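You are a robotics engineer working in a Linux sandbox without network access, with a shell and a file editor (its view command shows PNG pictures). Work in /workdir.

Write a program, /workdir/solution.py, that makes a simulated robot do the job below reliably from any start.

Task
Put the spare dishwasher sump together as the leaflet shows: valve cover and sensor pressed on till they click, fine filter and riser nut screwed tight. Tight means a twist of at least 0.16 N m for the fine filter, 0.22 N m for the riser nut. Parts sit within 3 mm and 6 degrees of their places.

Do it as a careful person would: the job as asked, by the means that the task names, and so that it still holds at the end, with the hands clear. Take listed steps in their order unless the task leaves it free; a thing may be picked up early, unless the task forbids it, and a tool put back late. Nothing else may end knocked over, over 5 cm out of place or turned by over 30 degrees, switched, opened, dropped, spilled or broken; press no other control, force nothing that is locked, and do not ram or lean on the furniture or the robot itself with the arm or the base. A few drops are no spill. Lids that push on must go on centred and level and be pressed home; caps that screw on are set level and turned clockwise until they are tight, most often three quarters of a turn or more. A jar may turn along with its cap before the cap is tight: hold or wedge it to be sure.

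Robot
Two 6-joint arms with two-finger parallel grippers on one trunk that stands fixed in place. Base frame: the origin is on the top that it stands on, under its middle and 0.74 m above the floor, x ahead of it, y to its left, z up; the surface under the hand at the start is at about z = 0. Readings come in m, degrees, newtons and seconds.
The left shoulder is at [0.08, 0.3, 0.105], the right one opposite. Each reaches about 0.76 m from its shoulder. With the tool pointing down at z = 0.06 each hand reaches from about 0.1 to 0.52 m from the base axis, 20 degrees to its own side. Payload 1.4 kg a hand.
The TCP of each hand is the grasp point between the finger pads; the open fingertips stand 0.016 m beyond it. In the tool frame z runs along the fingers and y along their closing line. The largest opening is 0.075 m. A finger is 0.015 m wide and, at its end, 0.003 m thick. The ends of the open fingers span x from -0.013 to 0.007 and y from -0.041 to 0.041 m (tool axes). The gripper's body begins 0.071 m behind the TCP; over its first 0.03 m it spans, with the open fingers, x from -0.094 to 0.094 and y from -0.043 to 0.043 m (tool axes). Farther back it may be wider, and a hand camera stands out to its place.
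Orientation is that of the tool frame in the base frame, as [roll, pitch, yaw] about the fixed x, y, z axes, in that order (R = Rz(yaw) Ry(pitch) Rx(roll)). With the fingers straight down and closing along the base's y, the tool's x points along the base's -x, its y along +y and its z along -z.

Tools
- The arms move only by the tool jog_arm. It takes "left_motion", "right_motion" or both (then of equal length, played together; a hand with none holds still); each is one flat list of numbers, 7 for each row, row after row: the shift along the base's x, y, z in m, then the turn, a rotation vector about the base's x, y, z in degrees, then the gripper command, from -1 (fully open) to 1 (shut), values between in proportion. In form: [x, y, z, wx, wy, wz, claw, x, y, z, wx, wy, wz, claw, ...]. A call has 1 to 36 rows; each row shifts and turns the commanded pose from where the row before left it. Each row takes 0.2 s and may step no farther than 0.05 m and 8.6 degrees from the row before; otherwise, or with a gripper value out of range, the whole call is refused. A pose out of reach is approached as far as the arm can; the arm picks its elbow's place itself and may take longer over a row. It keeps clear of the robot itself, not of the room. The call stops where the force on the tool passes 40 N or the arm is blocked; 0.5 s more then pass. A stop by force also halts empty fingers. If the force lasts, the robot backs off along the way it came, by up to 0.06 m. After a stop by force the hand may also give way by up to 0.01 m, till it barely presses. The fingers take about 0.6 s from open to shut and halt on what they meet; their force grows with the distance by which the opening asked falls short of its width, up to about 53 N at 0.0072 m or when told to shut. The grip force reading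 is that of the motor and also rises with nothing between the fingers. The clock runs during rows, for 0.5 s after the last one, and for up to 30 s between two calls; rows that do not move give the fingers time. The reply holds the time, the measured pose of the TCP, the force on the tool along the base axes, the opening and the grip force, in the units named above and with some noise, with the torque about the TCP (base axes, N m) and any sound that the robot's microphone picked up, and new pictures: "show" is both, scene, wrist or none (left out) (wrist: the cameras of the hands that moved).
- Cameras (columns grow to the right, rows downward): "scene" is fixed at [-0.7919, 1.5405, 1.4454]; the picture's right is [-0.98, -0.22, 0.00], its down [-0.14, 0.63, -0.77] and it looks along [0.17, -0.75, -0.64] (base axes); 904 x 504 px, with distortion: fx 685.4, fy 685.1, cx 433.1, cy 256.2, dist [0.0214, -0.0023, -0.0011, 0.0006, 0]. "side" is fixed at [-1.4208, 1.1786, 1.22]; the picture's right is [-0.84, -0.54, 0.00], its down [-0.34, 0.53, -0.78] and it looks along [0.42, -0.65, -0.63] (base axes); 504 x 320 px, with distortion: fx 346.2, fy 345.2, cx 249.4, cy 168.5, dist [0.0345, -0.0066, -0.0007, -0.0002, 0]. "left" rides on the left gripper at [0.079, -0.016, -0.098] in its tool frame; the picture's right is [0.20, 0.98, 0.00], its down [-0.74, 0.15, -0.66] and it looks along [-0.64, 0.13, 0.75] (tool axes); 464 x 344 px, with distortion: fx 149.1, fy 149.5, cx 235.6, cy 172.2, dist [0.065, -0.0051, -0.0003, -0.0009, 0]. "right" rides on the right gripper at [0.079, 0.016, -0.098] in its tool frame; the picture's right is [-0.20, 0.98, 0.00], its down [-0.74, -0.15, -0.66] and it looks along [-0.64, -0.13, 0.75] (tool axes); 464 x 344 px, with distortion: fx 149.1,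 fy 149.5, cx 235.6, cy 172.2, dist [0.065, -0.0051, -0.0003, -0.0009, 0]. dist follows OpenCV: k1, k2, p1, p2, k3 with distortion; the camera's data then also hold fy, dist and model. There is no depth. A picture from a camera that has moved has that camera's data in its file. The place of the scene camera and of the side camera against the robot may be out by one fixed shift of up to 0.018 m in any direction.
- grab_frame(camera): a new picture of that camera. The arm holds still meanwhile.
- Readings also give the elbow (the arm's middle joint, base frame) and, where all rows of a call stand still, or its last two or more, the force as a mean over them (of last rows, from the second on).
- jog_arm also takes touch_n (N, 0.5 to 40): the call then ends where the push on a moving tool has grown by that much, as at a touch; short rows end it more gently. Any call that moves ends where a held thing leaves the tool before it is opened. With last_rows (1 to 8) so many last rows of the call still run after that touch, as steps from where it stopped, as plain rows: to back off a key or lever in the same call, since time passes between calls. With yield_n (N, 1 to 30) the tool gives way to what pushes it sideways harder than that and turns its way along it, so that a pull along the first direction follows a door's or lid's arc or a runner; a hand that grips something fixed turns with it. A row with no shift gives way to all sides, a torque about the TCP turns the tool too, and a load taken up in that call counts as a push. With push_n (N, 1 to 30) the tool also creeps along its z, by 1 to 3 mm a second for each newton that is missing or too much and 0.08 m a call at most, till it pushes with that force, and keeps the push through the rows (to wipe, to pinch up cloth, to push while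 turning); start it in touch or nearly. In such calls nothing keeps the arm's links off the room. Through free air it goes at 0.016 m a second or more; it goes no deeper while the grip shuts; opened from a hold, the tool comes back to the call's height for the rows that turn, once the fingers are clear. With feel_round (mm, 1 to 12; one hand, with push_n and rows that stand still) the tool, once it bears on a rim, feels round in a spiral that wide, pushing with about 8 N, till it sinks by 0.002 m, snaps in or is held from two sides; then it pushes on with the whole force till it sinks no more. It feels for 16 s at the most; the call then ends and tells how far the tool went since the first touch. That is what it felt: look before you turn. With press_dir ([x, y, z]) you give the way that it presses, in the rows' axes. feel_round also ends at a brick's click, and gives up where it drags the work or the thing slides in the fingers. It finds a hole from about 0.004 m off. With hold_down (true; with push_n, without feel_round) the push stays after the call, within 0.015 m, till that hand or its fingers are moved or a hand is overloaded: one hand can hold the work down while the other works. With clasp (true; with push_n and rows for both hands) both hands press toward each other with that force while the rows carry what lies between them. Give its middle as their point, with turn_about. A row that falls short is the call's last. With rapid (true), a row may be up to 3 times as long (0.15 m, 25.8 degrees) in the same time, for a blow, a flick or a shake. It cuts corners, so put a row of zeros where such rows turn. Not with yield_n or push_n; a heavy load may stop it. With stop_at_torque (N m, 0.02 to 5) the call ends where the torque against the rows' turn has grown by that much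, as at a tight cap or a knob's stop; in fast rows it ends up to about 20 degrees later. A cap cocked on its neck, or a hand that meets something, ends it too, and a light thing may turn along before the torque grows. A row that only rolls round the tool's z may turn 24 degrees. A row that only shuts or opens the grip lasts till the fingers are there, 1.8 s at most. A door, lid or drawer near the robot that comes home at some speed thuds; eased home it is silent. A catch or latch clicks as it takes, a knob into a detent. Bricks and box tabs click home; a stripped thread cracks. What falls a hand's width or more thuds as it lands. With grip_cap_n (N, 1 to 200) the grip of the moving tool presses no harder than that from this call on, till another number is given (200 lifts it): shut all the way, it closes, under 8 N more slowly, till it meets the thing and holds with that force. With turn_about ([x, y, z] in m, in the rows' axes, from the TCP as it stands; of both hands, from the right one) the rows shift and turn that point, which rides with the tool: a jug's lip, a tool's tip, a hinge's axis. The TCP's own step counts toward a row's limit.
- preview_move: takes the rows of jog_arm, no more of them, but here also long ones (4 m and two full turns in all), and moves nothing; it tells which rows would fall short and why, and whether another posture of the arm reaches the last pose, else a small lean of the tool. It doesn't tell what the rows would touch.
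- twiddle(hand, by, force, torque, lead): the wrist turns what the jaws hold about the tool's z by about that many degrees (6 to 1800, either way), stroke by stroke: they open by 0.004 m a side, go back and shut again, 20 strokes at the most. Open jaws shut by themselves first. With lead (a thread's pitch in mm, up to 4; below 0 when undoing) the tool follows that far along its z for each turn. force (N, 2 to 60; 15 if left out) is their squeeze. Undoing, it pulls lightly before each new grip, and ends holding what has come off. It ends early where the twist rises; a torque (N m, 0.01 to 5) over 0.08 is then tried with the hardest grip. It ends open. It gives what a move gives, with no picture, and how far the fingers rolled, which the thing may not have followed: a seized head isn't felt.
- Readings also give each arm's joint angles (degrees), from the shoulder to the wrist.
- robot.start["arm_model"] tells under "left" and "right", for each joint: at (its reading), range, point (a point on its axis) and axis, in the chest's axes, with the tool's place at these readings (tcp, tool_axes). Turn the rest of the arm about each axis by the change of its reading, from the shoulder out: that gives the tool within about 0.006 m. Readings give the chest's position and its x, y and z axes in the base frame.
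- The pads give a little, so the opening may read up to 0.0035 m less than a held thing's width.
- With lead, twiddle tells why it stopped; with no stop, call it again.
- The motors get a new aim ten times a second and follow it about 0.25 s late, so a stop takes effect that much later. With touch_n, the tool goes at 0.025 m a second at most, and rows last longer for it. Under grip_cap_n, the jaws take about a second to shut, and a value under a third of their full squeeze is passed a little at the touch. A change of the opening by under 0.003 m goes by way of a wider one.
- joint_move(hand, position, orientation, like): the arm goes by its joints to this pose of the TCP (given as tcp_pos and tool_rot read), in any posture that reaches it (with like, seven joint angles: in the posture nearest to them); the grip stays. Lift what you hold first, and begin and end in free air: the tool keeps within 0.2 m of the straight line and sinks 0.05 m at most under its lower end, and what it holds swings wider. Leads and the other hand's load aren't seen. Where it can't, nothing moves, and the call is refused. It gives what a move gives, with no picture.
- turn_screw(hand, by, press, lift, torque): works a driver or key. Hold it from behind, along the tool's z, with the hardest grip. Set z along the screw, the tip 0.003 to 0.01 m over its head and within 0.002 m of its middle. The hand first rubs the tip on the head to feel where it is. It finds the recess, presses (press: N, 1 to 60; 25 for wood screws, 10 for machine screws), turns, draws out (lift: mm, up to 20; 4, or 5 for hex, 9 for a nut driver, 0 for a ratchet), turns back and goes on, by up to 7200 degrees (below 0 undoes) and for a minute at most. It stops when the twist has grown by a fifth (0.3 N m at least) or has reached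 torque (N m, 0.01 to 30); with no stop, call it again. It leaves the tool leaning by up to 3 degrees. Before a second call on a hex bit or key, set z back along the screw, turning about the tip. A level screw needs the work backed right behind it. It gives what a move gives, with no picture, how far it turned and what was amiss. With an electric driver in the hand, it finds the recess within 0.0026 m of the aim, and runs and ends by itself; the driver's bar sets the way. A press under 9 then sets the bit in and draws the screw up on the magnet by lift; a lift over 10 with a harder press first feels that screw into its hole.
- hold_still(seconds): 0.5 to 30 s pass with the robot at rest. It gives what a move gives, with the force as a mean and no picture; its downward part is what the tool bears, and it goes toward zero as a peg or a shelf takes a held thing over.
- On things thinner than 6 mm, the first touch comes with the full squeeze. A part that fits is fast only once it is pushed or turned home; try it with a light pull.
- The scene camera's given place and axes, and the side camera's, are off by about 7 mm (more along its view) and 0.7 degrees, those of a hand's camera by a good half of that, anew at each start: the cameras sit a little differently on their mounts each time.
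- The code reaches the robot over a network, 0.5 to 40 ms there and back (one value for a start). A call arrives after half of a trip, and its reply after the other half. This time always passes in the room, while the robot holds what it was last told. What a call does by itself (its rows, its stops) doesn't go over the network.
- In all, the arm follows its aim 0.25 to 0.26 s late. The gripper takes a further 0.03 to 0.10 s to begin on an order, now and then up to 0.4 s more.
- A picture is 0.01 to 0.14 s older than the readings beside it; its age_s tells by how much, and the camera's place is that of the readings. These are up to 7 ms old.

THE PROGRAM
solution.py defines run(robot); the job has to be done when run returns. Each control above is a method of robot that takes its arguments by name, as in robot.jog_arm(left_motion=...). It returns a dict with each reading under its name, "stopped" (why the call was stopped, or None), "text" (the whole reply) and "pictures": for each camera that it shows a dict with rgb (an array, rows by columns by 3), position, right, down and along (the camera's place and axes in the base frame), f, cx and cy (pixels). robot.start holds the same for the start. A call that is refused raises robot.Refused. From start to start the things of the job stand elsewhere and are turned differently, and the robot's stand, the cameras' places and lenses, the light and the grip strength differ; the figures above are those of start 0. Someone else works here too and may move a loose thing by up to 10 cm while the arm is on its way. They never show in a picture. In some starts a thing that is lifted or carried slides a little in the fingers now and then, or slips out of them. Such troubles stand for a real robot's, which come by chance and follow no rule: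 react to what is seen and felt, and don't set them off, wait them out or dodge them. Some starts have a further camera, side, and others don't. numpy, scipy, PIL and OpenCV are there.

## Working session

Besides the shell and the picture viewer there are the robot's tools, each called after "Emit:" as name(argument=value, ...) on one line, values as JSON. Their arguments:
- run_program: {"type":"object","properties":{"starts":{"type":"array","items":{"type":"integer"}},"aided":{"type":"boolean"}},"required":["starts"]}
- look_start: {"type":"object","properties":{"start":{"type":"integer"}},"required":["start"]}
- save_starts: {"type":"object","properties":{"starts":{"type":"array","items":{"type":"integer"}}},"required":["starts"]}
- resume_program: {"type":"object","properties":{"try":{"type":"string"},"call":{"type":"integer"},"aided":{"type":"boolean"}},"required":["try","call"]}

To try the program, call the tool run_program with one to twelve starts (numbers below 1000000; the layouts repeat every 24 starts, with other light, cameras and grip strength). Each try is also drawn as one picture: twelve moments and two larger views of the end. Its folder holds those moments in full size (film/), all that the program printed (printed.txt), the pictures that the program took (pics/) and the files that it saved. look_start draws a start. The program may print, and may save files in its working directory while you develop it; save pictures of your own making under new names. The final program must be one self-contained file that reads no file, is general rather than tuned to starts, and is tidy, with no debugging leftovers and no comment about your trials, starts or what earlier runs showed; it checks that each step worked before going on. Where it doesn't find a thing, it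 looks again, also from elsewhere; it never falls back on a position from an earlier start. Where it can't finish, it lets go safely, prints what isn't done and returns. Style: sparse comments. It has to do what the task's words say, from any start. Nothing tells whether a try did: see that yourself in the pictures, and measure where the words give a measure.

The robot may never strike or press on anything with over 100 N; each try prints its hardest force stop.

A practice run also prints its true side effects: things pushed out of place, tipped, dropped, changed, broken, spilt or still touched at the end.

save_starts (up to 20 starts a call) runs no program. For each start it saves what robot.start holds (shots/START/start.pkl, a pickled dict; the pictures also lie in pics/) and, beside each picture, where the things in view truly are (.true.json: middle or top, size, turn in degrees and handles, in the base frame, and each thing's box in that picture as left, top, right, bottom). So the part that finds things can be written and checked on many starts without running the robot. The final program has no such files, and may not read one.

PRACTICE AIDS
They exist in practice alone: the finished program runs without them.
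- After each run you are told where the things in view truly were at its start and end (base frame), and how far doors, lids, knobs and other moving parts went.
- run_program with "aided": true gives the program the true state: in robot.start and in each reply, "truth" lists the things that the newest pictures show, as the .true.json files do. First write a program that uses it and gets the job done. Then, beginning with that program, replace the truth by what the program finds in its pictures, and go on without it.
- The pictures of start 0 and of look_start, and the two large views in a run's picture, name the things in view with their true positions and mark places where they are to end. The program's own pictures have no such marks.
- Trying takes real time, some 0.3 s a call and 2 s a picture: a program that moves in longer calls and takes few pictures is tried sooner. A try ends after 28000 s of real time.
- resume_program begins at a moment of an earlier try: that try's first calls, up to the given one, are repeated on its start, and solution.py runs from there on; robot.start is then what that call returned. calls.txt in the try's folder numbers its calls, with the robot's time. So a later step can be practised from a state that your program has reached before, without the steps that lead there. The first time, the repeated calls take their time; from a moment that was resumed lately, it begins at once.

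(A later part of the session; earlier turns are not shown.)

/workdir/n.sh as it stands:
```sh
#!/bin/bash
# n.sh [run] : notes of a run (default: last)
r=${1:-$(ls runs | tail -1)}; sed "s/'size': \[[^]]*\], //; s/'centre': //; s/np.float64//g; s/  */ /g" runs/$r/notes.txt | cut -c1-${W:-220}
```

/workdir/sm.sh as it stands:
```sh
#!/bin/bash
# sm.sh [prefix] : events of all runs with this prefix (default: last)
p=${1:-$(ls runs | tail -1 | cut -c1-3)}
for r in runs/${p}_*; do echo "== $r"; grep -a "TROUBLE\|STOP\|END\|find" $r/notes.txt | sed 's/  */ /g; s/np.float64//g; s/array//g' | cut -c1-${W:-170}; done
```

Emit:
run_program(starts=[310,309,312,314,317,318], aided=true)

```text
start 310: the program ran to its end; ended at 731 s after 441 calls; force stops 0; side effects: none; picture: runs/047_start310/film.png
truly, at the start (base frame, m): spare sump unit middle [0.33, 0.189, 0.041], turned -84.0 degrees; riser seal middle [0.23, 0.424, 0.016], turned -88.0 degrees; sieve plate middle [0.355, 0.515, 0.025], turned -37.0 degrees; coarse strainer middle [0.116, 0.05, 0.025], turned 125.0 degrees; valve cover middle [0.333, -0.045, 0.012], turned -139.0 degrees; water sensor middle [0.456, -0.047, 0.01], turned -26.0 degrees; fine filter middle [0.448, -0.171, 0.034], turned 149.0 degrees; riser nut middle [0.313, -0.229, 0.009], turned 99.0 degrees; red tea towel middle [0.385, -0.287, 0.021], its own corners [[0.262, -0.291, 0.001], [0.351, -0.338, 0.001], [0.52, -0.232, 0.001], [0.42, -0.334, 0.023]], 19% lying open; blue parts tray middle [0.308, 0.426, 0.008], turned -88.0 degrees; beige parts tray middle [0.335, -0.041, 0.007], turned -95.0 degrees; sump leaflet middle [0.621, 0.191, 0.133], turned -90.0 degrees; green glass cloth middle [0.339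, 0.682, 0.022], its own corners [[0.393, 0.734, 0.007], [0.354, 0.636, 0.001], [0.402, 0.653, 0.032], [0.273, 0.808, 0.001]], 25% lying open; drain pump motor middle [0.396, 0.191, -0.271], turned -90.0 degrees; spares tray middle [0.396, 0.351, -0.306], turned -90.0 degrees; beige narrow tray middle [0.346, -0.149, -0.305], turned -90.0 degrees
truly, at the end (base frame, m): spare sump unit middle [0.33, 0.189, 0.041], turned -85.0 degrees; riser seal middle [0.336, 0.142, 0.057], turned 147.0 degrees; sieve plate middle [0.311, 0.187, 0.072], turned -85.0 degrees; coarse strainer middle [0.308, 0.23, 0.077], turned 95.0 degrees; fine filter middle [0.308, 0.229, 0.048], turned 15.0 degrees; riser nut middle [0.336, 0.142, 0.073], turned 141.0 degrees; blue parts tray middle [0.307, 0.426, 0.008], turned -88.0 degrees; red tea towel middle [0.385, -0.287, 0.021], its own corners [[0.262, -0.291, 0.001], [0.351, -0.338, 0.001], [0.52, -0.232, 0.001], [0.42, -0.334, 0.023]], 19% lying open; green glass cloth middle [0.339, 0.682, 0.022], its own corners [[0.393, 0.734, 0.007], [0.354, 0.636, 0.001], [0.402, 0.653, 0.032], [0.273, 0.808, 0.001]], 25% lying open; beige parts tray middle [0.334, -0.041, 0.007], turned -95.0 degrees
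The sump is assembled.

start 309: the program ran to its end; ended at 739 s after 474 calls; force stops 0; side effects: none; picture: runs/047_start309/film.png
truly, at the start (base frame, m): spare sump unit middle [0.329, 0.127, 0.041], turned -89.0 degrees; riser seal middle [0.244, 0.355, 0.016], turned -89.0 degrees; sieve plate middle [0.425, 0.41, 0.024], turned -19.0 degrees; coarse strainer middle [0.141, -0.018, 0.025], turned 111.0 degrees; water sensor middle [0.477, -0.095, 0.01], turned -6.0 degrees; fine filter middle [0.297, -0.252, 0.034], turned 5.0 degrees; riser nut middle [0.411, -0.182, 0.013], turned 32.0 degrees; red tea towel middle [0.386, -0.359, 0.021], its own corners [[0.26, -0.363, 0.001], [0.351, -0.409, 0.001], [0.525, -0.308, 0.001], [0.416, -0.405, 0.023]], 19% lying open; blue parts tray middle [0.322, 0.356, 0.008], turned -89.0 degrees; beige parts tray middle [0.337, -0.115, 0.007], turned -90.0 degrees; sump leaflet middle [0.621, 0.12, 0.133], turned -90.0 degrees; green glass cloth middle [0.339, 0.612, 0.022], its own corners [[0.393, 0.663, 0.007], [0.354, 0.565, 0.001], [0.402, 0.582, 0.032], [0.273, 0.737, 0.001]], 25% lying open; beige narrow tray middle [0.346, -0.22, -0.305], turned -90.0 degrees; spray disc middle [0.276, -0.22, -0.302], turned -90.0 degrees
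truly, at the end (base frame, m): spare sump unit middle [0.329, 0.127, 0.041], turned -89.0 degrees; sieve plate middle [0.311, 0.126, 0.072], turned -89.0 degrees; coarse strainer middle [0.311, 0.169, 0.077], turned 90.0 degrees; fine filter middle [0.311, 0.169, 0.048], turned 96.0 degrees; riser nut middle [0.332, 0.079, 0.073], turned 80.0 degrees; blue parts tray middle [0.322, 0.356, 0.008], turned -89.0 degrees; red tea towel middle [0.386, -0.359, 0.021], its own corners [[0.26, -0.363, 0.001], [0.351, -0.409, 0.001], [0.525, -0.308, 0.001], [0.416, -0.405, 0.023]], 19% lying open; green glass cloth middle [0.339, 0.612, 0.022], its own corners [[0.393, 0.663, 0.007], [0.354, 0.565, 0.001], [0.402, 0.582, 0.032], [0.273, 0.737, 0.001]], 25% lying open; beige parts tray middle [0.337, -0.115, 0.007], turned -90.0 degrees
The sump is assembled.

start 312: the program ran to its end; ended at 738 s after 446 calls; force stops 0; side effects: none; picture: runs/047_start312/film.png
truly, at the start (base frame, m): spare sump unit middle [0.319, 0.159, 0.041], turned -91.0 degrees; riser seal middle [0.207, 0.387, 0.016], turned -81.0 degrees; sieve plate middle [0.227, 0.458, 0.025], turned 161.0 degrees; coarse strainer middle [0.376, -0.162, 0.029], turned 140.0 degrees; valve cover middle [0.31, -0.104, 0.012], turned 136.0 degrees; fine filter middle [0.303, -0.259, 0.034], turned -104.0 degrees; riser nut middle [0.281, -0.165, 0.013], turned 38.0 degrees; red tea towel middle [0.35, -0.327, 0.02], its own corners [[0.226, -0.326, 0.001], [0.316, -0.373, 0.001], [0.474, -0.258, 0.001], [0.396, -0.364, 0.02]], 19% lying open; blue parts tray middle [0.284, 0.399, 0.008], turned -81.0 degrees; beige parts tray middle [0.309, -0.091, 0.007], turned -88.0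 degrees; sump leaflet middle [0.61, 0.17, 0.133], turned -91.0 degrees; green glass cloth middle [0.303, 0.647, 0.022], its own corners [[0.358, 0.699, 0.007], [0.318, 0.6, 0.001], [0.367, 0.617, 0.032], [0.238, 0.773, 0.001]], 25% lying open; beige narrow tray middle [0.311, -0.184, -0.305], turned -90.0 degrees
truly, at the end (base frame, m): spare sump unit middle [0.319, 0.159, 0.041], turned -92.0 degrees; riser seal middle [0.319, 0.111, 0.057], turned 39.0 degrees; sieve plate middle [0.301, 0.16, 0.072], turned -91.0 degrees; coarse strainer middle [0.302, 0.201, 0.077], turned 88.0 degrees; valve cover middle [0.273, 0.148, 0.051], turned 125.0 degrees; fine filter middle [0.302, 0.202, 0.048], turned 45.0 degrees; riser nut middle [0.32, 0.111, 0.073], turned 12.0 degrees; blue parts tray middle [0.284, 0.399, 0.008], turned -81.0 degrees; red tea towel middle [0.35, -0.327, 0.02], its own corners [[0.226, -0.326, 0.001], [0.316, -0.373, 0.001], [0.474, -0.258, 0.001], [0.396, -0.364, 0.02]], 19% lying open; green glass cloth middle [0.303, 0.647, 0.022], its own corners [[0.358, 0.699, 0.007], [0.318, 0.6, 0.001], [0.367, 0.617, 0.032], [0.238, 0.773, 0.001]], 25% lying open; beige parts tray middle [0.309, -0.091, 0.007], turned -88.0 degrees
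The sump is assembled.

start 314: the program ran to its end; ended at 735 s after 436 calls; force stops 0; side effects: none; picture: runs/047_start314/film.png
truly, at the start (base frame, m): spare sump unit middle [0.295, 0.152, 0.041], turned -95.0 degrees; valve ball middle [0.442, -0.138, 0.008], turned 137.0 degrees; riser seal middle [0.195, 0.398, 0.016], turned -90.0 degrees; sieve plate middle [0.32, 0.49, 0.025], turned -146.0 degrees; coarse strainer middle [0.351, -0.259, 0.025], turned -27.0 degrees; valve cover middle [0.151, -0.032, 0.008], turned -59.0 degrees; water sensor middle [0.243, -0.035, 0.014], turned 90.0 degrees; fine filter middle [0.363, -0.027, 0.038], turned -90.0 degrees; riser nut middle [0.101, -0.131, 0.009], turned -39.0 degrees; red tea towel middle [0.348, -0.327, 0.024], its own corners [[0.224, -0.326, 0.001], [0.316, -0.374, 0.001], [0.489, -0.275, 0.001], [0.394, -0.366, 0.005]], 18% lying open; blue parts tray middle [0.273, 0.398, 0.008], turned -90.0 degrees; beige parts tray middle [0.301, -0.079, 0.007], turned -90.0 degrees; sump leaflet middle [0.586, 0.156, 0.133], turned -90.0 degrees; linen box middle [0.311, 0.156, -0.137], turned 0.0 degrees; green glass cloth middle [0.303, 0.647, 0.022], its own corners [[0.358, 0.699, 0.007], [0.318, 0.6, 0.001], [0.367, 0.617, 0.032], [0.238, 0.773, 0.001]], 25% lying open; drain pump motor middle [0.361, 0.156, -0.271], turned -90.0 degrees
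truly, at the end (base frame, m): spare sump unit middle [0.295, 0.152, 0.041], turned -95.0 degrees; sieve plate middle [0.278, 0.152, 0.072], turned -95.0 degrees; coarse strainer middle [0.281, 0.195, 0.077], turned 86.0 degrees; fine filter middle [0.281, 0.195, 0.048], turned 56.0 degrees; riser nut middle [0.294, 0.104, 0.073], turned -2.0 degrees; blue parts tray middle [0.273, 0.399, 0.008], turned -90.0 degrees; red tea towel middle [0.347, -0.324, 0.021], its own corners [[0.222, -0.328, 0.001], [0.316, -0.374, 0.001], [0.49, -0.276, 0.001], [0.401, -0.369, 0.01]], 18% lying open; green glass cloth middle [0.303, 0.647, 0.022], its own corners [[0.358, 0.699, 0.007], [0.318, 0.6, 0.001], [0.367, 0.617, 0.032], [0.238, 0.773, 0.001]], 25% lying open; beige parts tray middle [0.301, -0.079, 0.007], turned -90.0 degrees; linen box middle [0.311, 0.156, -0.137], turned 0.0 degrees; sump leaflet middle [0.586, 0.156, 0.133], turned -90.0 degrees
The sump is assembled.

start 317: the program ran to its end; ended at 727 s after 435 calls; force stops 0; side effects: none; picture: runs/047_start317/film.png
truly, at the start (base frame, m): spare sump unit middle [0.313, 0.155, 0.041], turned -86.0 degrees; valve ball middle [0.442, -0.06, 0.008], turned -93.0 degrees; riser seal middle [0.204, 0.382, 0.016], turned -86.0 degrees; sieve plate middle [0.311, 0.39, 0.026], turned -86.0 degrees; coarse strainer middle [0.101, 0.038, 0.025], turned 145.0 degrees; valve cover middle [0.413, -0.229, 0.008], turned -144.0 degrees; water sensor middle [0.04, -0.132, 0.01], turned 134.0 degrees; fine filter middle [0.244, -0.111, 0.038], turned -56.0 degrees; riser nut middle [0.089, -0.079, 0.009], turned 117.0 degrees; red tea towel middle [0.35, -0.323, 0.021], its own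 corners [[0.225, -0.327, 0.001], [0.316, -0.373, 0.001], [0.49, -0.273, 0.001], [0.38, -0.37, 0.023]], 19% lying open; blue parts tray middle [0.281, 0.388, 0.008], turned -86.0 degrees; beige parts tray middle [0.305, -0.086, 0.007], turned -97.0 degrees; sump leaflet middle [0.599, 0.165, 0.133], turned -93.0 degrees; green glass cloth middle [0.303, 0.647, 0.022], its own corners [[0.358, 0.699, 0.007], [0.318, 0.6, 0.001], [0.367, 0.617, 0.032], [0.238, 0.773, 0.001]], 25% lying open; drain pump motor middle [0.361, 0.156, -0.271], turned -90.0 degrees; spares tray middle [0.361, 0.316, -0.306], turned -90.0 degrees
truly, at the end (base frame, m): spare sump unit middle [0.314, 0.155, 0.041], turned -86.0 degrees; riser seal middle [0.319, 0.107, 0.057], turned -180.0 degrees; sieve plate middle [0.296, 0.153, 0.072], turned -86.0 degrees; coarse strainer middle [0.292, 0.196, 0.077], turned 94.0 degrees; fine filter middle [0.293, 0.196, 0.048], turned 134.0 degrees; riser nut middle [0.319, 0.107, 0.073], turned 174.0 degrees; blue parts tray middle [0.282, 0.388, 0.008], turned -86.0 degrees; red tea towel middle [0.35, -0.323, 0.021], its own corners [[0.225, -0.327, 0.001], [0.316, -0.373, 0.001], [0.49, -0.273, 0.001], [0.38, -0.37, 0.023]], 19% lying open; green glass cloth middle [0.303, 0.647, 0.022], its own corners [[0.358, 0.699, 0.007], [0.318, 0.6, 0.001], [0.367, 0.617, 0.032], [0.238, 0.773, 0.001]], 25% lying open; beige parts tray middle [0.305, -0.086, 0.007], turned -97.0 degrees; sump leaflet middle [0.599, 0.165, 0.133], turned -93.0 degrees
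The sump is assembled.

start 318: the program ran to its end; ended at 1479 s after 718 calls; force stops 0; side effects: none; picture: runs/047_start318/film.png
truly, at the start (base frame, m): spare sump unit middle [0.295, -0.202, 0.041], turned -87.0 degrees; valve ball middle [0.096, -0.554, 0.008], turned 93.0 degrees; riser seal middle [0.223, 0.037, 0.016], turned -90.0 degrees; sieve plate middle [0.169, 0.111, 0.021], turned 63.0 degrees; coarse strainer middle [0.313, -0.582, 0.025], turned 27.0 degrees; valve cover middle [0.389, -0.615, 0.008], turned -107.0 degrees; fine filter middle [0.363, -0.381, 0.038], turned -90.0 degrees; riser nut middle [0.142, -0.429, 0.009], turned 138.0 degrees; green glass cloth middle [0.303, 0.293, 0.022], its own corners [[0.358, 0.345, 0.007], [0.318, 0.247, 0.001], [0.367, 0.264, 0.032], [0.238, 0.419, 0.001]], 25% lying open; beige parts tray middle [0.301, -0.433, 0.007], turned -90.0 degrees; blue parts tray middle [0.301, 0.037, 0.008], turned -90.0 degrees; red tea towel middle [0.35, -0.677, 0.021], its own corners [[0.225, -0.681, 0.001], [0.316, -0.727, 0.001], [0.49, -0.626, 0.001], [0.38, -0.723, 0.023]], 19% lying open; spray disc middle [0.241, -0.538, -0.302], turned -90.0 degrees; blue spray jet middle [0.281, 0.18, -0.301], turned -90.0 degrees
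truly, at the end (base frame, m): spare sump unit middle [0.295, -0.202, 0.041], turned -87.0 degrees; sieve plate middle [0.278, -0.202, 0.072], turned -87.0 degrees; coarse strainer middle [0.313, -0.582, 0.025], turned 27.0 degrees; fine filter middle [0.363, -0.381, 0.038], turned -90.0 degrees; riser nut middle [0.296, -0.241, 0.083], turned 40.0 degrees; green glass cloth middle [0.303, 0.293, 0.022], its own corners [[0.358, 0.345, 0.007], [0.318, 0.247, 0.001], [0.367, 0.264, 0.032], [0.238, 0.419, 0.001]], 25% lying open; beige parts tray middle [0.301, -0.433, 0.007], turned -90.0 degrees; blue parts tray middle [0.3, 0.04, 0.008], turned -90.0 degrees; red tea towel middle [0.35, -0.677, 0.021], its own corners [[0.225, -0.681, 0.001], [0.316, -0.727, 0.001], [0.49, -0.626, 0.001], [0.38, -0.723, 0.023]], 19% lying open; sump leaflet middle [0.586, -0.198, 0.133], turned -90.0 degrees
sieve plate: no hand can take it from where it lies
riser nut: the fingers missed it
riser nut: no hand can take it from where it lies
riser nut: the riser nut is nowhere to be seen
riser nut: no hand can take it from where it lies
riser nut: the riser nut is nowhere to be seen
riser nut: the riser nut is nowhere to be seen
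riser nut: the riser nut is nowhere to be seen
riser nut: the riser nut is nowhere to be seen
riser nut: the riser nut is nowhere to be seen
Stopped: the riser nut could not be fitted
Not done: riser nut, fine filter, coarse strainer
```

```bash
cd /workdir; ./sm.sh 047; W=170 ./n.sh 047_start318 | head -150
```

```text
== runs/047_start309
474 END 1437 53
== runs/047_start310
254 find riser nut (([141.5, -59. , 9. ]), (0.0021874733847093283))
441 END 1400 57
== runs/047_start312
404 find coarse strainer (([111.2, -10.8, 25. ]), (0.0001568598521438782))
446 END 1343 63
== runs/047_start314
213 find riser nut (([ 91.3, -47.9, 9. ]), (0.0005113883209889249))
436 END 1463 66
== runs/047_start317
435 END 1338 57
== runs/047_start318
199 TROUBLE sieve plate no hand can take it from where it lies
203 find_sump 0.86 [ 0.1 0.4 0.4 -0.5 -4.2 -0.9]
238 find sieve plate (([138.5, 155.3, 10.7]), (0.7588360004909889))
259 find sieve plate (([304.9, 35.8, 26.5]), (0.5267110325084564))
356 TROUBLE riser nut the fingers missed it
361 find_sump 0.71 [ 0.3 -0.2 -0.4 1. -0.1 -1.7]
404 find riser nut (([ 351.7, -358.9, 32.1]), (43.229278099034865))
404 TROUBLE riser nut no hand can take it from where it lies
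409 find_sump 0.76 [-0.4 0.5 -0.1 3.1 0.1 5. ]
452 find riser nut None
452 TROUBLE riser nut the riser nut is nowhere to be seen
457 find_sump 0.74 [ 0.2 -0.1 -0. -0. 1.2 0.7]
463 find riser nut (([ 32.7, -480.1, 26.5]), (84.90023928166774))
471 find riser nut (([ 208.4, -228.9, 47.5]), (88.07732196119439))
471 TROUBLE riser nut no hand can take it from where it lies
475 find_sump 0.69 [-0.2 -0.3 -0.1 -0.7 1.8 -1.8]
517 find riser nut None
517 TROUBLE riser nut the riser nut is nowhere to be seen
521 find_sump 0.73 [-0. -0.3 0.3 -3.9 -2.9 -1.8]
561 find riser nut None
561 TROUBLE riser nut the riser nut is nowhere to be seen
565 find_sump 0.7 [0. 0.2 0.2 4.9 2.4 2.5]
607 find riser nut None
607 TROUBLE riser nut the riser nut is nowhere to be seen
611 find_sump 0.75 [ 0.2 0.2 -0.8 -0.3 -0.3 -1.3]
617 find riser nut (([ 29. , -489. , 28.4]), (93.89754430592188))
661 find riser nut None
661 TROUBLE riser nut the riser nut is nowhere to be seen
665 find_sump 0.7 [-0.2 0.2 0.5 -0.8 -0. 2.3]
671 find riser nut (([ 34.6, -473.6, 27.2]), (83.87235369298205))
717 find riser nut None
717 TROUBLE riser nut the riser nut is nowhere to be seen
718 END 2403 185
47 spot fine filter 0 [ 368. -384. 4.] 0.85 0.92 1
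47 spot coarse strainer 0 [ 320. -585. 0.] 0.76 0.83 0.9998
47 spot riser nut 0 [ 149. -432. 0.] 0.89 0.65 1
47 spot riser seal 0 [230. 36. 4.] 0.71 0.91 0.9999
47 spot valve cover 0 [ 395. -615. 0.] 0.84 0.96 0.9995
47 spot water sensor 0 [ 335. -447. 4.] 0.64 0.83 0.9995
47 spot valve ball 0 [ 101. -555. 0.] 0.84 0.68 1
75 KEEP
77 hover riser seal 0.78 [ 1.4 -0.3 0.1 -0.1 -0. -0. ]
80 down [-0.5 0.5 -1.5 -2.7 2.9 2.9]
85 grip 0.007 25.2 [ 0.7 1. 0.1 2.7 -4. -1.1]
87 inhand 0.84 [-0.5 0.9 -1.5 57.8 38.5 -3.8] 0.007 (array([-6.9, 1.9, -1.1]), 6)
89 inhand 0.85 [ 0.8 0.3 -0.8 20.5 27.4 3.7] 0.0067 (array([-3.4, 0.7, -1.4]), 21)
89 sump 0.94 [-1. -0.1 -0.3 0.2 -0.4 -3.9]
92 in [ -0.7 -0.7 6.2 -2.4 -12.7 0.4] [-2.3 0.2 3.9]
93 draw [ 0. 0.7 -1.9 3.8 9. 2.3] [-4.4 -3.2 4.6]
97 sump 0.95 [-0.9 -0.1 -0.2 -0.2 -0.1 -5. ]
97 place riser seal 0.93 [ -0.4 -0.1 23.9 143.9 -241.9 5.3] {[0.298, -0.251, 0.08], 'tilt': 20} 0.95
97 KEEP
101 press [ 0.3 -0.2 -1.2 -1.4 0.9 -0.4] [-1.2 -0.1 1.5] 
103 sump 0.98 [ 0.3 -0.2 -0.2 0.2 0.4 -3.1]
103 place riser seal 0.93 [ -0.3 0.5 5.2 -46.4 -22.8 0. ] {[0.299, -0.25, 0.057], 'tilt': 0} 0.79
103 KEEP
105 hover valve ball 1 [ 0.2 -0.9 -0. 0. 0. 0. ]
111 down [ 0.7 -0.8 -2.6 2.5 3. -3.7]
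114 grip 0.0143 28.8 [-0.4 -0.8 1.6 -2.2 -2.5 -1.4]
116 inhand 0.45 [-0.6 -0.5 -0.2 -0.4 -0.6 0.6] 0.0143 (array([-3.9, 1.9, 0.5]), 2)
118 inhand 0.85 [ 0.5 0.5 0.2 0.4 0.9 -0.7] 0.0143 (array([-5.5, 0.9, -0.1]), 3)
118 sump 0.97 [-0.3 0.7 0.2 0.1 -1.1 2.8]
123 in [ 0.9 -0.2 0.7 1.4 -5. 0.7] [ 0.6 1.4 -0.5]
126 sump 0.94 [ 0. 0. 0.1 0.4 -1.1 -0.3]
126 place valve ball 1 [-0.1 -0.5 0.2 1.6 -0.5 -0. ] {[0.249, -0.217, 0.048], 'tilt': 18} 0.77
126 KEEP
126 KEEP
128 hover water sensor 0.94 [-0.4 -0.3 -0.1 0.1 -0. 0. ]
132 down [-1. 0.9 -0.9 3. 4.7 0.5]
135 grip 0.0146 31.5 [ 0.6 -0.4 1.4 -1.7 -0.6 0.1]
137 inhand 0.57 [ -0.7 -0.1 0.2 19.6 -32.4 0.3] 0.0146 (array([-3.9, 1.3, 0.8]), 0)
139 inhand 0.79 [ 0.5 0.1 0.4 -4.4 33.5 0. ] 0.0146 (array([-4.4, -0.2, 0.4]), 2)
139 sump 0.99 [-1. 1. 0.2 -0.2 0.1 3.1]
142 peck [-0.5 0.5 3.6 3.6 3.5 -4.6] [ 0.1 0.8 -0.3]
145 sump 0.96 [-0.7 0.4 0.4 -1.3 -0.7 1.9]
145 place water sensor 0.79 [ 0.5 0.6 -0.3 -3.3 3.7 -0. ] {[0.25, -0.262, 0.052], 'tilt': 0} 0.97
145 KEEP
152 press [ -0. 0.3 -2.9 4.1 -12.4 -1.4] [-0.2 2.3 10.2] snap
154 sump 0.92 [-0.5 -0.2 0.2 -0.4 -0. -2.4]
154 place water sensor 0.81 [ 0.2 0.2 -0.1 -7.7 3.1 0. ] {[0.25, -0.262, 0.051], 'tilt': 0} 0.97
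154 KEEP
154 extract 2.761 0.03455 75 [ 7.8 29. 0. ]
156 hover valve cover 1 [-0.7 0.5 0.1 0. 0.1 0. ]
158 down [ -8.7 -27.7 -0.1 -3.3 -4.3 3.9]
161 grip 0.0286 34.7 [ 0.3 0.6 0.1 2.3 3.6 -0.9]
166 inhand 1 [ 0.3 0. 0.1 8.9 -11.5 1.8] 0.0286 (array([-6. , 0.9, -0.7]), 1)
168 setdown [ 0.2 0.4 0.8 4.5 0.1 -2.6] valve cover {[0.133, -0.058, 0.008], 'tilt': 1}
170 KEEP
172 hover valve cover 0.98 [ 0.1 0.8 0.1 0. -0. 0. ]
178 down [-0.9 -1.1 -2.3 -5.8 2.8 -1.4]
182 grip 0.0283 35.7 [-0.3 -0. -0.8 1.5 3.4 1.9]
184 inhand 1 [ 0.7 0.3 -1.9 0.4 -19.2 -0.1] 0.0283 (array([-5.6, 1.4, -2.1]), 0)
186 inhand 1 [ 0.1 0. 0.4 -11.3 -28.4 -0.3] 0.0283 (array([-4.7, 1.4, -0.3]), 1)
186 sump 0.92 [ 0.2 -0. 0.1 0.1 -0.3 -2.6]
188 peck [-1.3 0.2 -0.1 -3.4 8.8 -0.9] [ 0.5 -0.6 6.1]
189 peck [-0.8 -0.8 0.1 0.1 2.8 0.4] [ 1.3 -0.3 5.1]
190 peck [ 0.3 -0. 3.8 1.2 -1.1 -1.6] [-0.9 0.3 0.7]
193 sump 0.94 [-0.6 0.5 -0.1 0.3 0.7 1.5]
193 place valve cover 0.91 [ 0.4 -0.5 1.6 -3.3 4.8 0. ] {[0.25, -0.216, 0.053], 'tilt': 0} 0.96
193 KEEP
197 press [ -0.3 0.9 -1.9 5.4 -10.9 1.3] [ 1.4 0.3 12.4] snap
199 sump 0.94 [-0.2 -0.3 -0.1 -1.4 -0.7 -2.9]
199 place valve cover 0.88 [ 0.5 0.2 0.1 -0.7 -3.1 0.1] {[0.25, -0.216, 0.051], 'tilt': 0} 0.95
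199 KEEP
199 TROUBLE sieve plate no hand can take it from where it lies
199 KEEP
203 find_sump 0.86 [ 0.1 0.4 0.4 -0.5 -4.2 -0.9]
238 find sieve plate (array([138.5, 155.3, 10.7]), (0.7588360004909889))
238 KEEP
240 hover sieve plate 0.83 [-0.2 0.4 -0.7 2.1 -0.9 4.9]
242 down [-0. 0. 0.5 -2.1 0.4 1.3]
243 grip 0.0095 60.2 [ 0.4 -0.1 0.8 -2. 0.4 1.3]
245 inhand 0.92 [ 0.1 0.3 -0.1 -11.4 5.7 -3.8] 0.0095 (array([-6. , 1.6, -0.5]), 0)
247 inhand 0.16 [ 0.5 -0.3 0.8 -1.9 -11.7 11.7] 0.0092 (array([-3.7, -0.7, -1.4]), 31)
249 setdown [-1.7 1.2 11.2 4.7 -3.4 3.9] sieve plate {[0.299, 0.037, 0.028], 'tilt': 1}
259 find sieve plate (array([304.9, 35.8, 26.5]), (0.5267110325084564))
259 KEEP
262 hover sieve plate 0.77 [ 0.8 0.4 -0.6 0.9 -0.8 0.8]
268 down [ 0.6 0.1 -1. -2.8 0.5 -1.5]
270 grip 0.0092 60.4 [ 0.2 0.2 -0.9 -4. 1.7 -1.4]
272 inhand 0.79 [-0.8 0.1 0.5 -8.7 6.4 2. ] 0.0092 (array([-6.8, 1.1, -0. ]), 0)
274 inhand 0.84 [ 0.1 0.1 0.1 0. 3.2 -2.7] 0.0092 (array([-5.1, 1. , 1.1]), 3)
274 sump 0.95 [ 0.6 -0.5 0. 0.6 0.1 1.2]
278 peck [-0.9 0.3 1.8 -4.4 2. 2.1] [0. 1.7 2.1]
279 more [-0.2 -0. 7. -4.6 2.1 2.1] [ 1.1 -1.6 -0.3]
283 in [ 0.8 1.3 0.5 1.3 -0.6 -2.1] [2.1 0.1 0.7]
284 draw [-0.6 -1.3 0. 2.5 -3.9 2.9] [0.3 1.1 0.2]
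288 sump 0.98 [ 0.2 -0.6 0. 0.3 -0.4 2.4]
288 place sieve plate 0.83 [ 0.4 0. -1.3 8. 2.2 1.5] {[0.277, -0.204, 0.072], 'tilt': 0} True
288 KEEP
288 KEEP
290 hover riser nut 0.87 [ 0.1 0.1 -0.1 -0.1 -0.4 -0. ]
292 down [ 0.3 -1.4 0.1 -1.6 1.7 3.9]
295 grip 0.0364 59.7 [ 0. -0.5 0.8 -5.6 -3.5 0.4]
297 inhand 0.96 [ -1.4 0.2 0.7 8.4 -87. 0.3] 0.0364 (array([-5. , 0.4, 1.2]), 0)
299 inhand 0.78 [ 0.5 0.2 1.2 -35.3 30.7 -0.9] 0.0364 (array([-5.1, 1.6, 0.6]), 4)
299 sump 0.84 [ 0.1 2.1 -0.3 0.4 -0.6 0.5]
301 peck [-0.2 1.5 4.1 2.6 5.9 -4.2] [-1.6 -1.2 0.1]
307 in [-3. 1.4 7.7 10.2 0.1 3.4] [0. 0. 0.6]
310 sump 0.86 [-0.5 -0.2 -0.4 -0.1 0.3 1.9]
310 place riser nut 0.49 [ 0.2 0.2 5.6 47.2 21.5 -0. ] {[0.294, -0.243, 0.083], 'tilt': 45} 0.8
310 KEEP
318 stroke 0.0202 119 [10.9 -2.3 8.7] [2.8 0.8 9.4] False None 
326 stroke 0.0199 133 [-3.6 10.3 10.2] [-1.5 0.1 3.9] True stopped in row 8 (right hand): the torque grew by the amount asked; the commanded pose is now the measured one 
334 snug -0.01 21.49 
335 snug 0.04 20.29 
336 snug -0.01 19.37 
337 snug 0.01 18.06 
338 snug 0.02 16.96 
339 snug -0.01 15.76 
340 snug 0.03 14.66 
341 snug 0.03 13.66 
342 snug 0.03 12.56 
343 snug 0.07 11.26 
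344 snug 0.04 10.35 
345 snug 0 8.953 
346 snug 0.03 7.652 
347 snug 0.06 6.253 
348 snug 0.04 5.351 
349 snug 0.07 4.255 
350 snug 0.03 3.053 
351 snug 0.04 1.553 
352 snug 0.03 0.4526 
353 snug 0.05 -0.6483 
353 stroke 0.0202 156 [1.3 1.8 9.6] [0.4 1.9 7.8] False None 
356 TROUBLE riser nut the fingers missed it
356 KEEP
361 find_sump 0.71 [ 0.3 -0.2 -0.4 1. -0.1 -1.7]
367 sump 0.66 [-0.3 -0.2 0.3 2.9 -0.3 2.7]
367 place riser nut 0.49 [-0.3 -0.8 3.2 7. -8. -0.1] {[0.296, -0.241, 0.083], 'tilt': 44} 0.55
367 spot riser nut 0 [ 287. -102. 0.] 0 0 1
367 spot riser nut 0 [ 407. -171. 0.] 0 0 1
367 spot riser nut 0 [ 407. -144. 0.] 0 0 1
367 spot riser nut 0.01 [ 404. -414. 14.] 0 0 1
367 spot riser nut 0.01 [ 284. -108. 10.] 0 0 1
367 spot riser nut 0.006 [ 407. -417. 10.] 0 0 0.9063
367 spot riser nut 0.006 [ 287. -105. 6.] 0 0 0.9063
367 spot riser nut 0.025 [ 389. -411. 29.] 0 0 1
367 spot riser nut 0.025 [578. 18. 25.] 0.64 0.47 0.1021
367 spot riser nut 0.025 [ 125. -252. 25.] 0.2 0.12 0.01364
367 spot riser nut 0.025 [ 128. -252. 25.] 0.25 0.05 0.01328
396 spot riser nut 0 [ 353. -129. 0.] 0.38 0.16 -0.00452
396 spot riser nut 0.01 [ 578. -573. 10.] 0.34 0.22 0.9998
```

```bash
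cd /workdir; cat src/70_job.py
```

```text
PITCH = 0.003
RAISED = np.eye(6)[2]


class Job(Handler):
    """Puts the parts in their places and makes them fast."""

    def peck(self, arm, rim):
        """Dips the held part at this pose on a rim, and round it, till it goes in."""
        hand = rim @ inv(arm.held)
        self.glide(arm, frame(UP * 0.004) @ hand)
        self.settle(arm, frame(UP * 0.004) @ hand)
        depth = offset(arm.pose, hand)[2] - 0.005
        moves = np.outer([0.4 * depth, 0.75 * depth, depth], RAISED)
        spiral = [0.0003 * np.sqrt(k) * np.array([np.cos(2.4 * k), np.sin(2.4 * k), 0, 0, 0, 0]) for k in range(45)]
        for here, there in zip(spiral, spiral[1:]):
            self.wiggle(arm, moves)
            miss = offset(arm.pose @ arm.held, rim)
            note('peck', 1000 * miss, arm.force)
            deeper = 0.003 * (0.0008 < miss[2] < 0.0028)
            if deeper:
                self.wiggle(arm, [-deeper * RAISED])
                note('more', 1000 * offset(arm.pose @ arm.held, rim), arm.force)
            if offset(arm.pose @ arm.held, rim)[2] > 0.0028:
                return
            aside = 0.7 * (miss + here) * (1 - RAISED) + there - here
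            moves = aside + np.outer(deeper + np.array([0.006, 0.01, 0.01, 0.006, 0.003, 0]), RAISED)
        raise Trouble("it does not go in")

    def put_in(self, part, way):
        arm, goal = way.arm, inv(self.sump) @ way.hand @ inv(way.hold)

        def at(height, sump):
            return sump @ frame(UP * (height - goal[2, 3])) @ goal

        lookout = at(part.entry + 0.008, self.sump) @ inv(arm.held)
        if part is self.plate:
            # the plate would hide the sump from right over it
            aside = arm.reach(frame(-0.07 * self.sump[:3, 0]) @ lookout, way.q)[0]
            lookout = arm.true(aside - np.sign(aside - arm.limits.mean(1)) * np.maximum(rad(3) - arm.play(aside), 0))
        self.approach(arm, lookout, way.q)
        views = self.inspect(arm, part)
        if not views:
            raise Trouble("it has shifted in the fingers")
        sump = self.sump_in(views, part.shape.at(arm.pose @ arm.held))
        if part is self.plate:
            self.glide(arm, at(part.entry + 0.008, sump) @ inv(arm.held))
        for rim in part.rims:
            self.peck(arm, at(rim, sump))
        hand = sump @ goal @ inv(arm.held)
        draw = (sump @ goal)[:3, :3] @ part.draw * [1, 1, 0]
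        if not part.clicks:
            self.settle(arm, frame(UP * 0.007 - 0.4 * draw) @ hand)
            self.lower(arm, frame(-UP * 0.001 - 0.4 * draw) @ hand)
            note('in', 1000 * offset(hand, arm.pose), arm.force)
        if draw.any():
            drawn = frame(-UP * 0.0005 + draw) @ hand
            self.glide(arm, drawn)
            note('draw', 1000 * offset(hand, arm.pose), arm.force)
            self.wiggle(arm, [offset(drawn, arm.pose) * [0.7, 0.7, 0, 0, 0, 0]])
        self.release(arm, part)
        self.rise(arm, 0.03)
        self.perch(part, self.snap(arm))

    def press(self, part, force):
        """Presses the part with the fingertips, and tells whether they got down to where its top belongs."""
        ring = part is self.seal
        homes, width = part.spins(self.sump @ part.home), 0.024 if ring else part.width / 3
        tips, rise = hand_pose(UP * (part.shape.height + TIP)), part.pose[2, 3] - homes[0, 2, 3] + 0.008 + 0.005 * ring
        askew = 20 * ring * np.abs(homes[:, :3, 0] @ part.pose[:3, 2])
        way = min(self.ways(part, homes, tips[None], rise, askew, width), key=lambda way: way.cost)
        arm, above = way.arm, frame(UP * rise) @ way.hand
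        if way.cost == np.inf:
            raise Trouble(f"no hand can press the {part.name}")
        arm.opening = width
        self.approach(arm, above, way.q)
        self.settle(arm, above)
        home = self.lower(arm, frame(-UP * 0.002 * ring) @ way.hand) < 0.0052
        if force:
            self.jog({arm: arm.still(5)}, push_n=force)
        note('press', 1000 * offset(way.hand, arm.pose), arm.force, self.heard)
        self.glide(arm, frame(UP * 0.025) @ above)
        self.perch(part, self.snap(arm))
        return home

    def arc(self, part):
        """The arm, and the longest clockwise row of postures, that can turn the part in its place."""
        holds = np.array([flat((0, 0, 0), -yaw) for yaw in rad(np.arange(0, 360, 10))]) @ part.holds([0])[0]
        ways, runs = self.ways(part, (self.sump @ part.home)[None], holds), []
        for ring in (ways[:len(holds)], ways[len(holds):]):
            for first in range(len(ring)):
                run = []
                for way in (ring + ring)[first:first + 13]:
                    if way.cost > 3 or run and np.abs(way.q - run[-1].q).max() > 0.6:
                        break
                    run.append(way)
                runs.append(run)
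        return max(runs, key=lambda run: len(run) - sum(way.cost for way in run) / 4)

    def snug(self, arm, part):
        """Turns on by small steps; tells whether the twist rises far past tight, or stays past it all the way."""
        twists = []
        for _ in range(20):
            self.wiggle(arm, [(0, 0, 0, 0, 0, -0.021)])
            twists.append(arm.torque[2])
            note('snug', twists[-1], deg(hand_yaw(arm.pose)), self.heard)
            if twists[-1] > part.torque + 0.29:
                return True
        return min(twists[3:]) > part.torque + 0.05

    def screw(self, part):
        """Turns the part clockwise, stroke by stroke; where a stroke stalls, a fresh grip feels the twist."""
        arc = self.arc(part)
        if len(arc) < 4:
            raise Trouble(f"no hand can turn the {part.name}")
        arm, hands, path = arc[0].arm, np.array([way.hand for way in arc]), np.array([way.q for way in arc])
        level, total, stalled, tight = self.lack(part)[2], 0.0, False, False
        arm.opening = part.width + PLAY
        self.approach(arm, frame(UP * (level + 0.022)) @ hands[0], path[0])
        for stroke in range(int(16 + 36 * (part.thread + 1) / (len(arc) - 1))):
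            start = frame(UP * (max(level - PITCH * total - 0.002, 0) + 0.002)) @ hands
            path = arm.solve(start, path)[0]
            if stroke == 0 and self.lower(arm, start[0]) > 0.005:
                raise Trouble("the fingers do not get round it")
            self.settle(arm, start[0])
            self.grasp(arm, 60)
            if stalled:
                stalled, tight = False, self.snug(arm, part)
            else:
                rows = arm.rows(path, 0.2, int(2.5 * len(path)) - 2)
                rows[:, 2] -= 0.002 / len(rows)
                stalled = bool(self.jog({arm: rows}, stop_at_torque=part.torque + 0.08))
            total += wrap(hand_yaw(hands[0]) - hand_yaw(arm.pose)) / (2 * np.pi)
            note('stroke', arm.width, round(360 * total), 1000 * offset(start[0], arm.pose)[:3], arm.force, stalled, self.reply['stopped'], self.heard)
            self.spread(arm, part.width + PLAY)
            if tight:
                break
            self.follow(arm, path[int(np.argmin(np.abs(path - arm.q).max(1)))::-1])
        self.rise(arm, 0.03)
        self.perch(part, self.snap(arm))
        return tight

    def lack(self, part):
        """How far the part is shifted, raised and tilted from its place."""
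        place = inv(self.sump @ part.home) @ part.pose
        return np.r_[place[:3, 3], np.arccos(np.clip(place[2, 2], -1, 1))]

    def seated(self, part):
        x, y, rise, tilt = self.lack(part)
        level = tilt < 33 * part.leeway or isinstance(part.shape, Ball)
        return np.hypot(x, y) < 0.0028 and -0.006 < rise < part.leeway and level

    def engaged(self, part):
        x, y, rise, tilt = self.lack(part)
        highest = part.entry - part.home[2, 3] - 0.002
        return np.hypot(x, y) < 0.008 and -0.006 < rise < highest and tilt < (0.13 if part.torque else 0.6)

    def fasten(self, part):
        """Makes the part fast in its place, and tells whether it now sits as it should."""
        if part.torque:
            return self.screw(part) and self.seated(part)
        if part.clicks:
            for force in (12, 17, 24):
                self.press(part, force)
                if "snap" in self.heard or not self.engaged(part):
                    break
        elif part is self.seal:
            return any(self.engaged(part) and self.press(part, 0) and self.seated(part) for _ in range(4))
        return self.seated(part)

    def advance(self, part):
        """Takes the next step with the part, and tells whether it is fitted."""
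        if self.seated(part) or self.engaged(part):
            if self.fasten(part):
                return True
            if part.torque:
                raise Trouble("it does not screw home")
        plan, self.heard = None if self.covered(part) else self.plan(part), ""
        if plan is None:
            self.extract(part)
        elif self.pick(part, plan[0]):
            _, put, final = plan
            self.inspect(put.arm, part)
            (self.put_in if final else self.set_down)(part, put)
        return False

    def let_go(self, part):
        """Empties both hands and lifts them; tells where the part was last."""
        point = self.sump[:3, 3] if part.pose is None else part.middle
        for arm in self.arms:
            if arm.held is not None:
                self.jog({arm: arm.still(4)})
                point = arm.pose[:3, 3]
                if arm.width > 0.002:
                    self.lay_aside(arm, part)
                    return None
                arm.held = arm.load = None
            if arm.opening == 0:
                self.spread(arm, arm.width + 0.009)
        return point

    def recover(self, part):
        point = self.let_go(part)
        self.find_sump()
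        if point is not None:
            self.find(part, point)

    def install(self, part):
        troubles, astray = 0, part.pose is None
        for _ in range(30):
            try:
                if astray:
                    self.recover(part)
                astray, part.done = False, self.advance(part)
            except Trouble as trouble:
                print(f"{part.name}: {trouble}")
                note('TROUBLE', part.name, trouble)
                troubles, astray = troubles + 1, True
                self.setbacks.append((*self.aim, HOPELESS / 2 if isinstance(trouble, NoWay) else 1))
            if part.done:
                part.pose = self.sump @ part.home
                return
            if troubles > 8:
                break
        self.give_up(part)
        raise Trouble(f"the {part.name} could not be fitted")

    def give_up(self, part):
        """Lays the part aside, or failing that lowers it onto whatever is below."""
        with suppress(Trouble):
            self.let_go(part)
        for arm in self.arms:
            if arm.held is not None:
                self.glide(arm, frame(-UP * arm.pose[2, 3]) @ arm.pose, touch_n=7)
                self.release(arm, part)
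                self.rise(arm, HOVER)


def run(robot):
    job = Job(robot)
    try:
        job.survey()
        for part in job.parts:
            job.install(part)
    except Trouble as trouble:
        print(f"Stopped: {trouble}")
    for arm in job.arms:
        try:
            job.park(arm)
        except Trouble as trouble:
            print(f"The {arm.side} arm is not parked: {trouble}")
    left = [part.name for part in job.parts if not part.done]
    print("Not done: " + ", ".join(left) if left else "The sump is assembled.")
```

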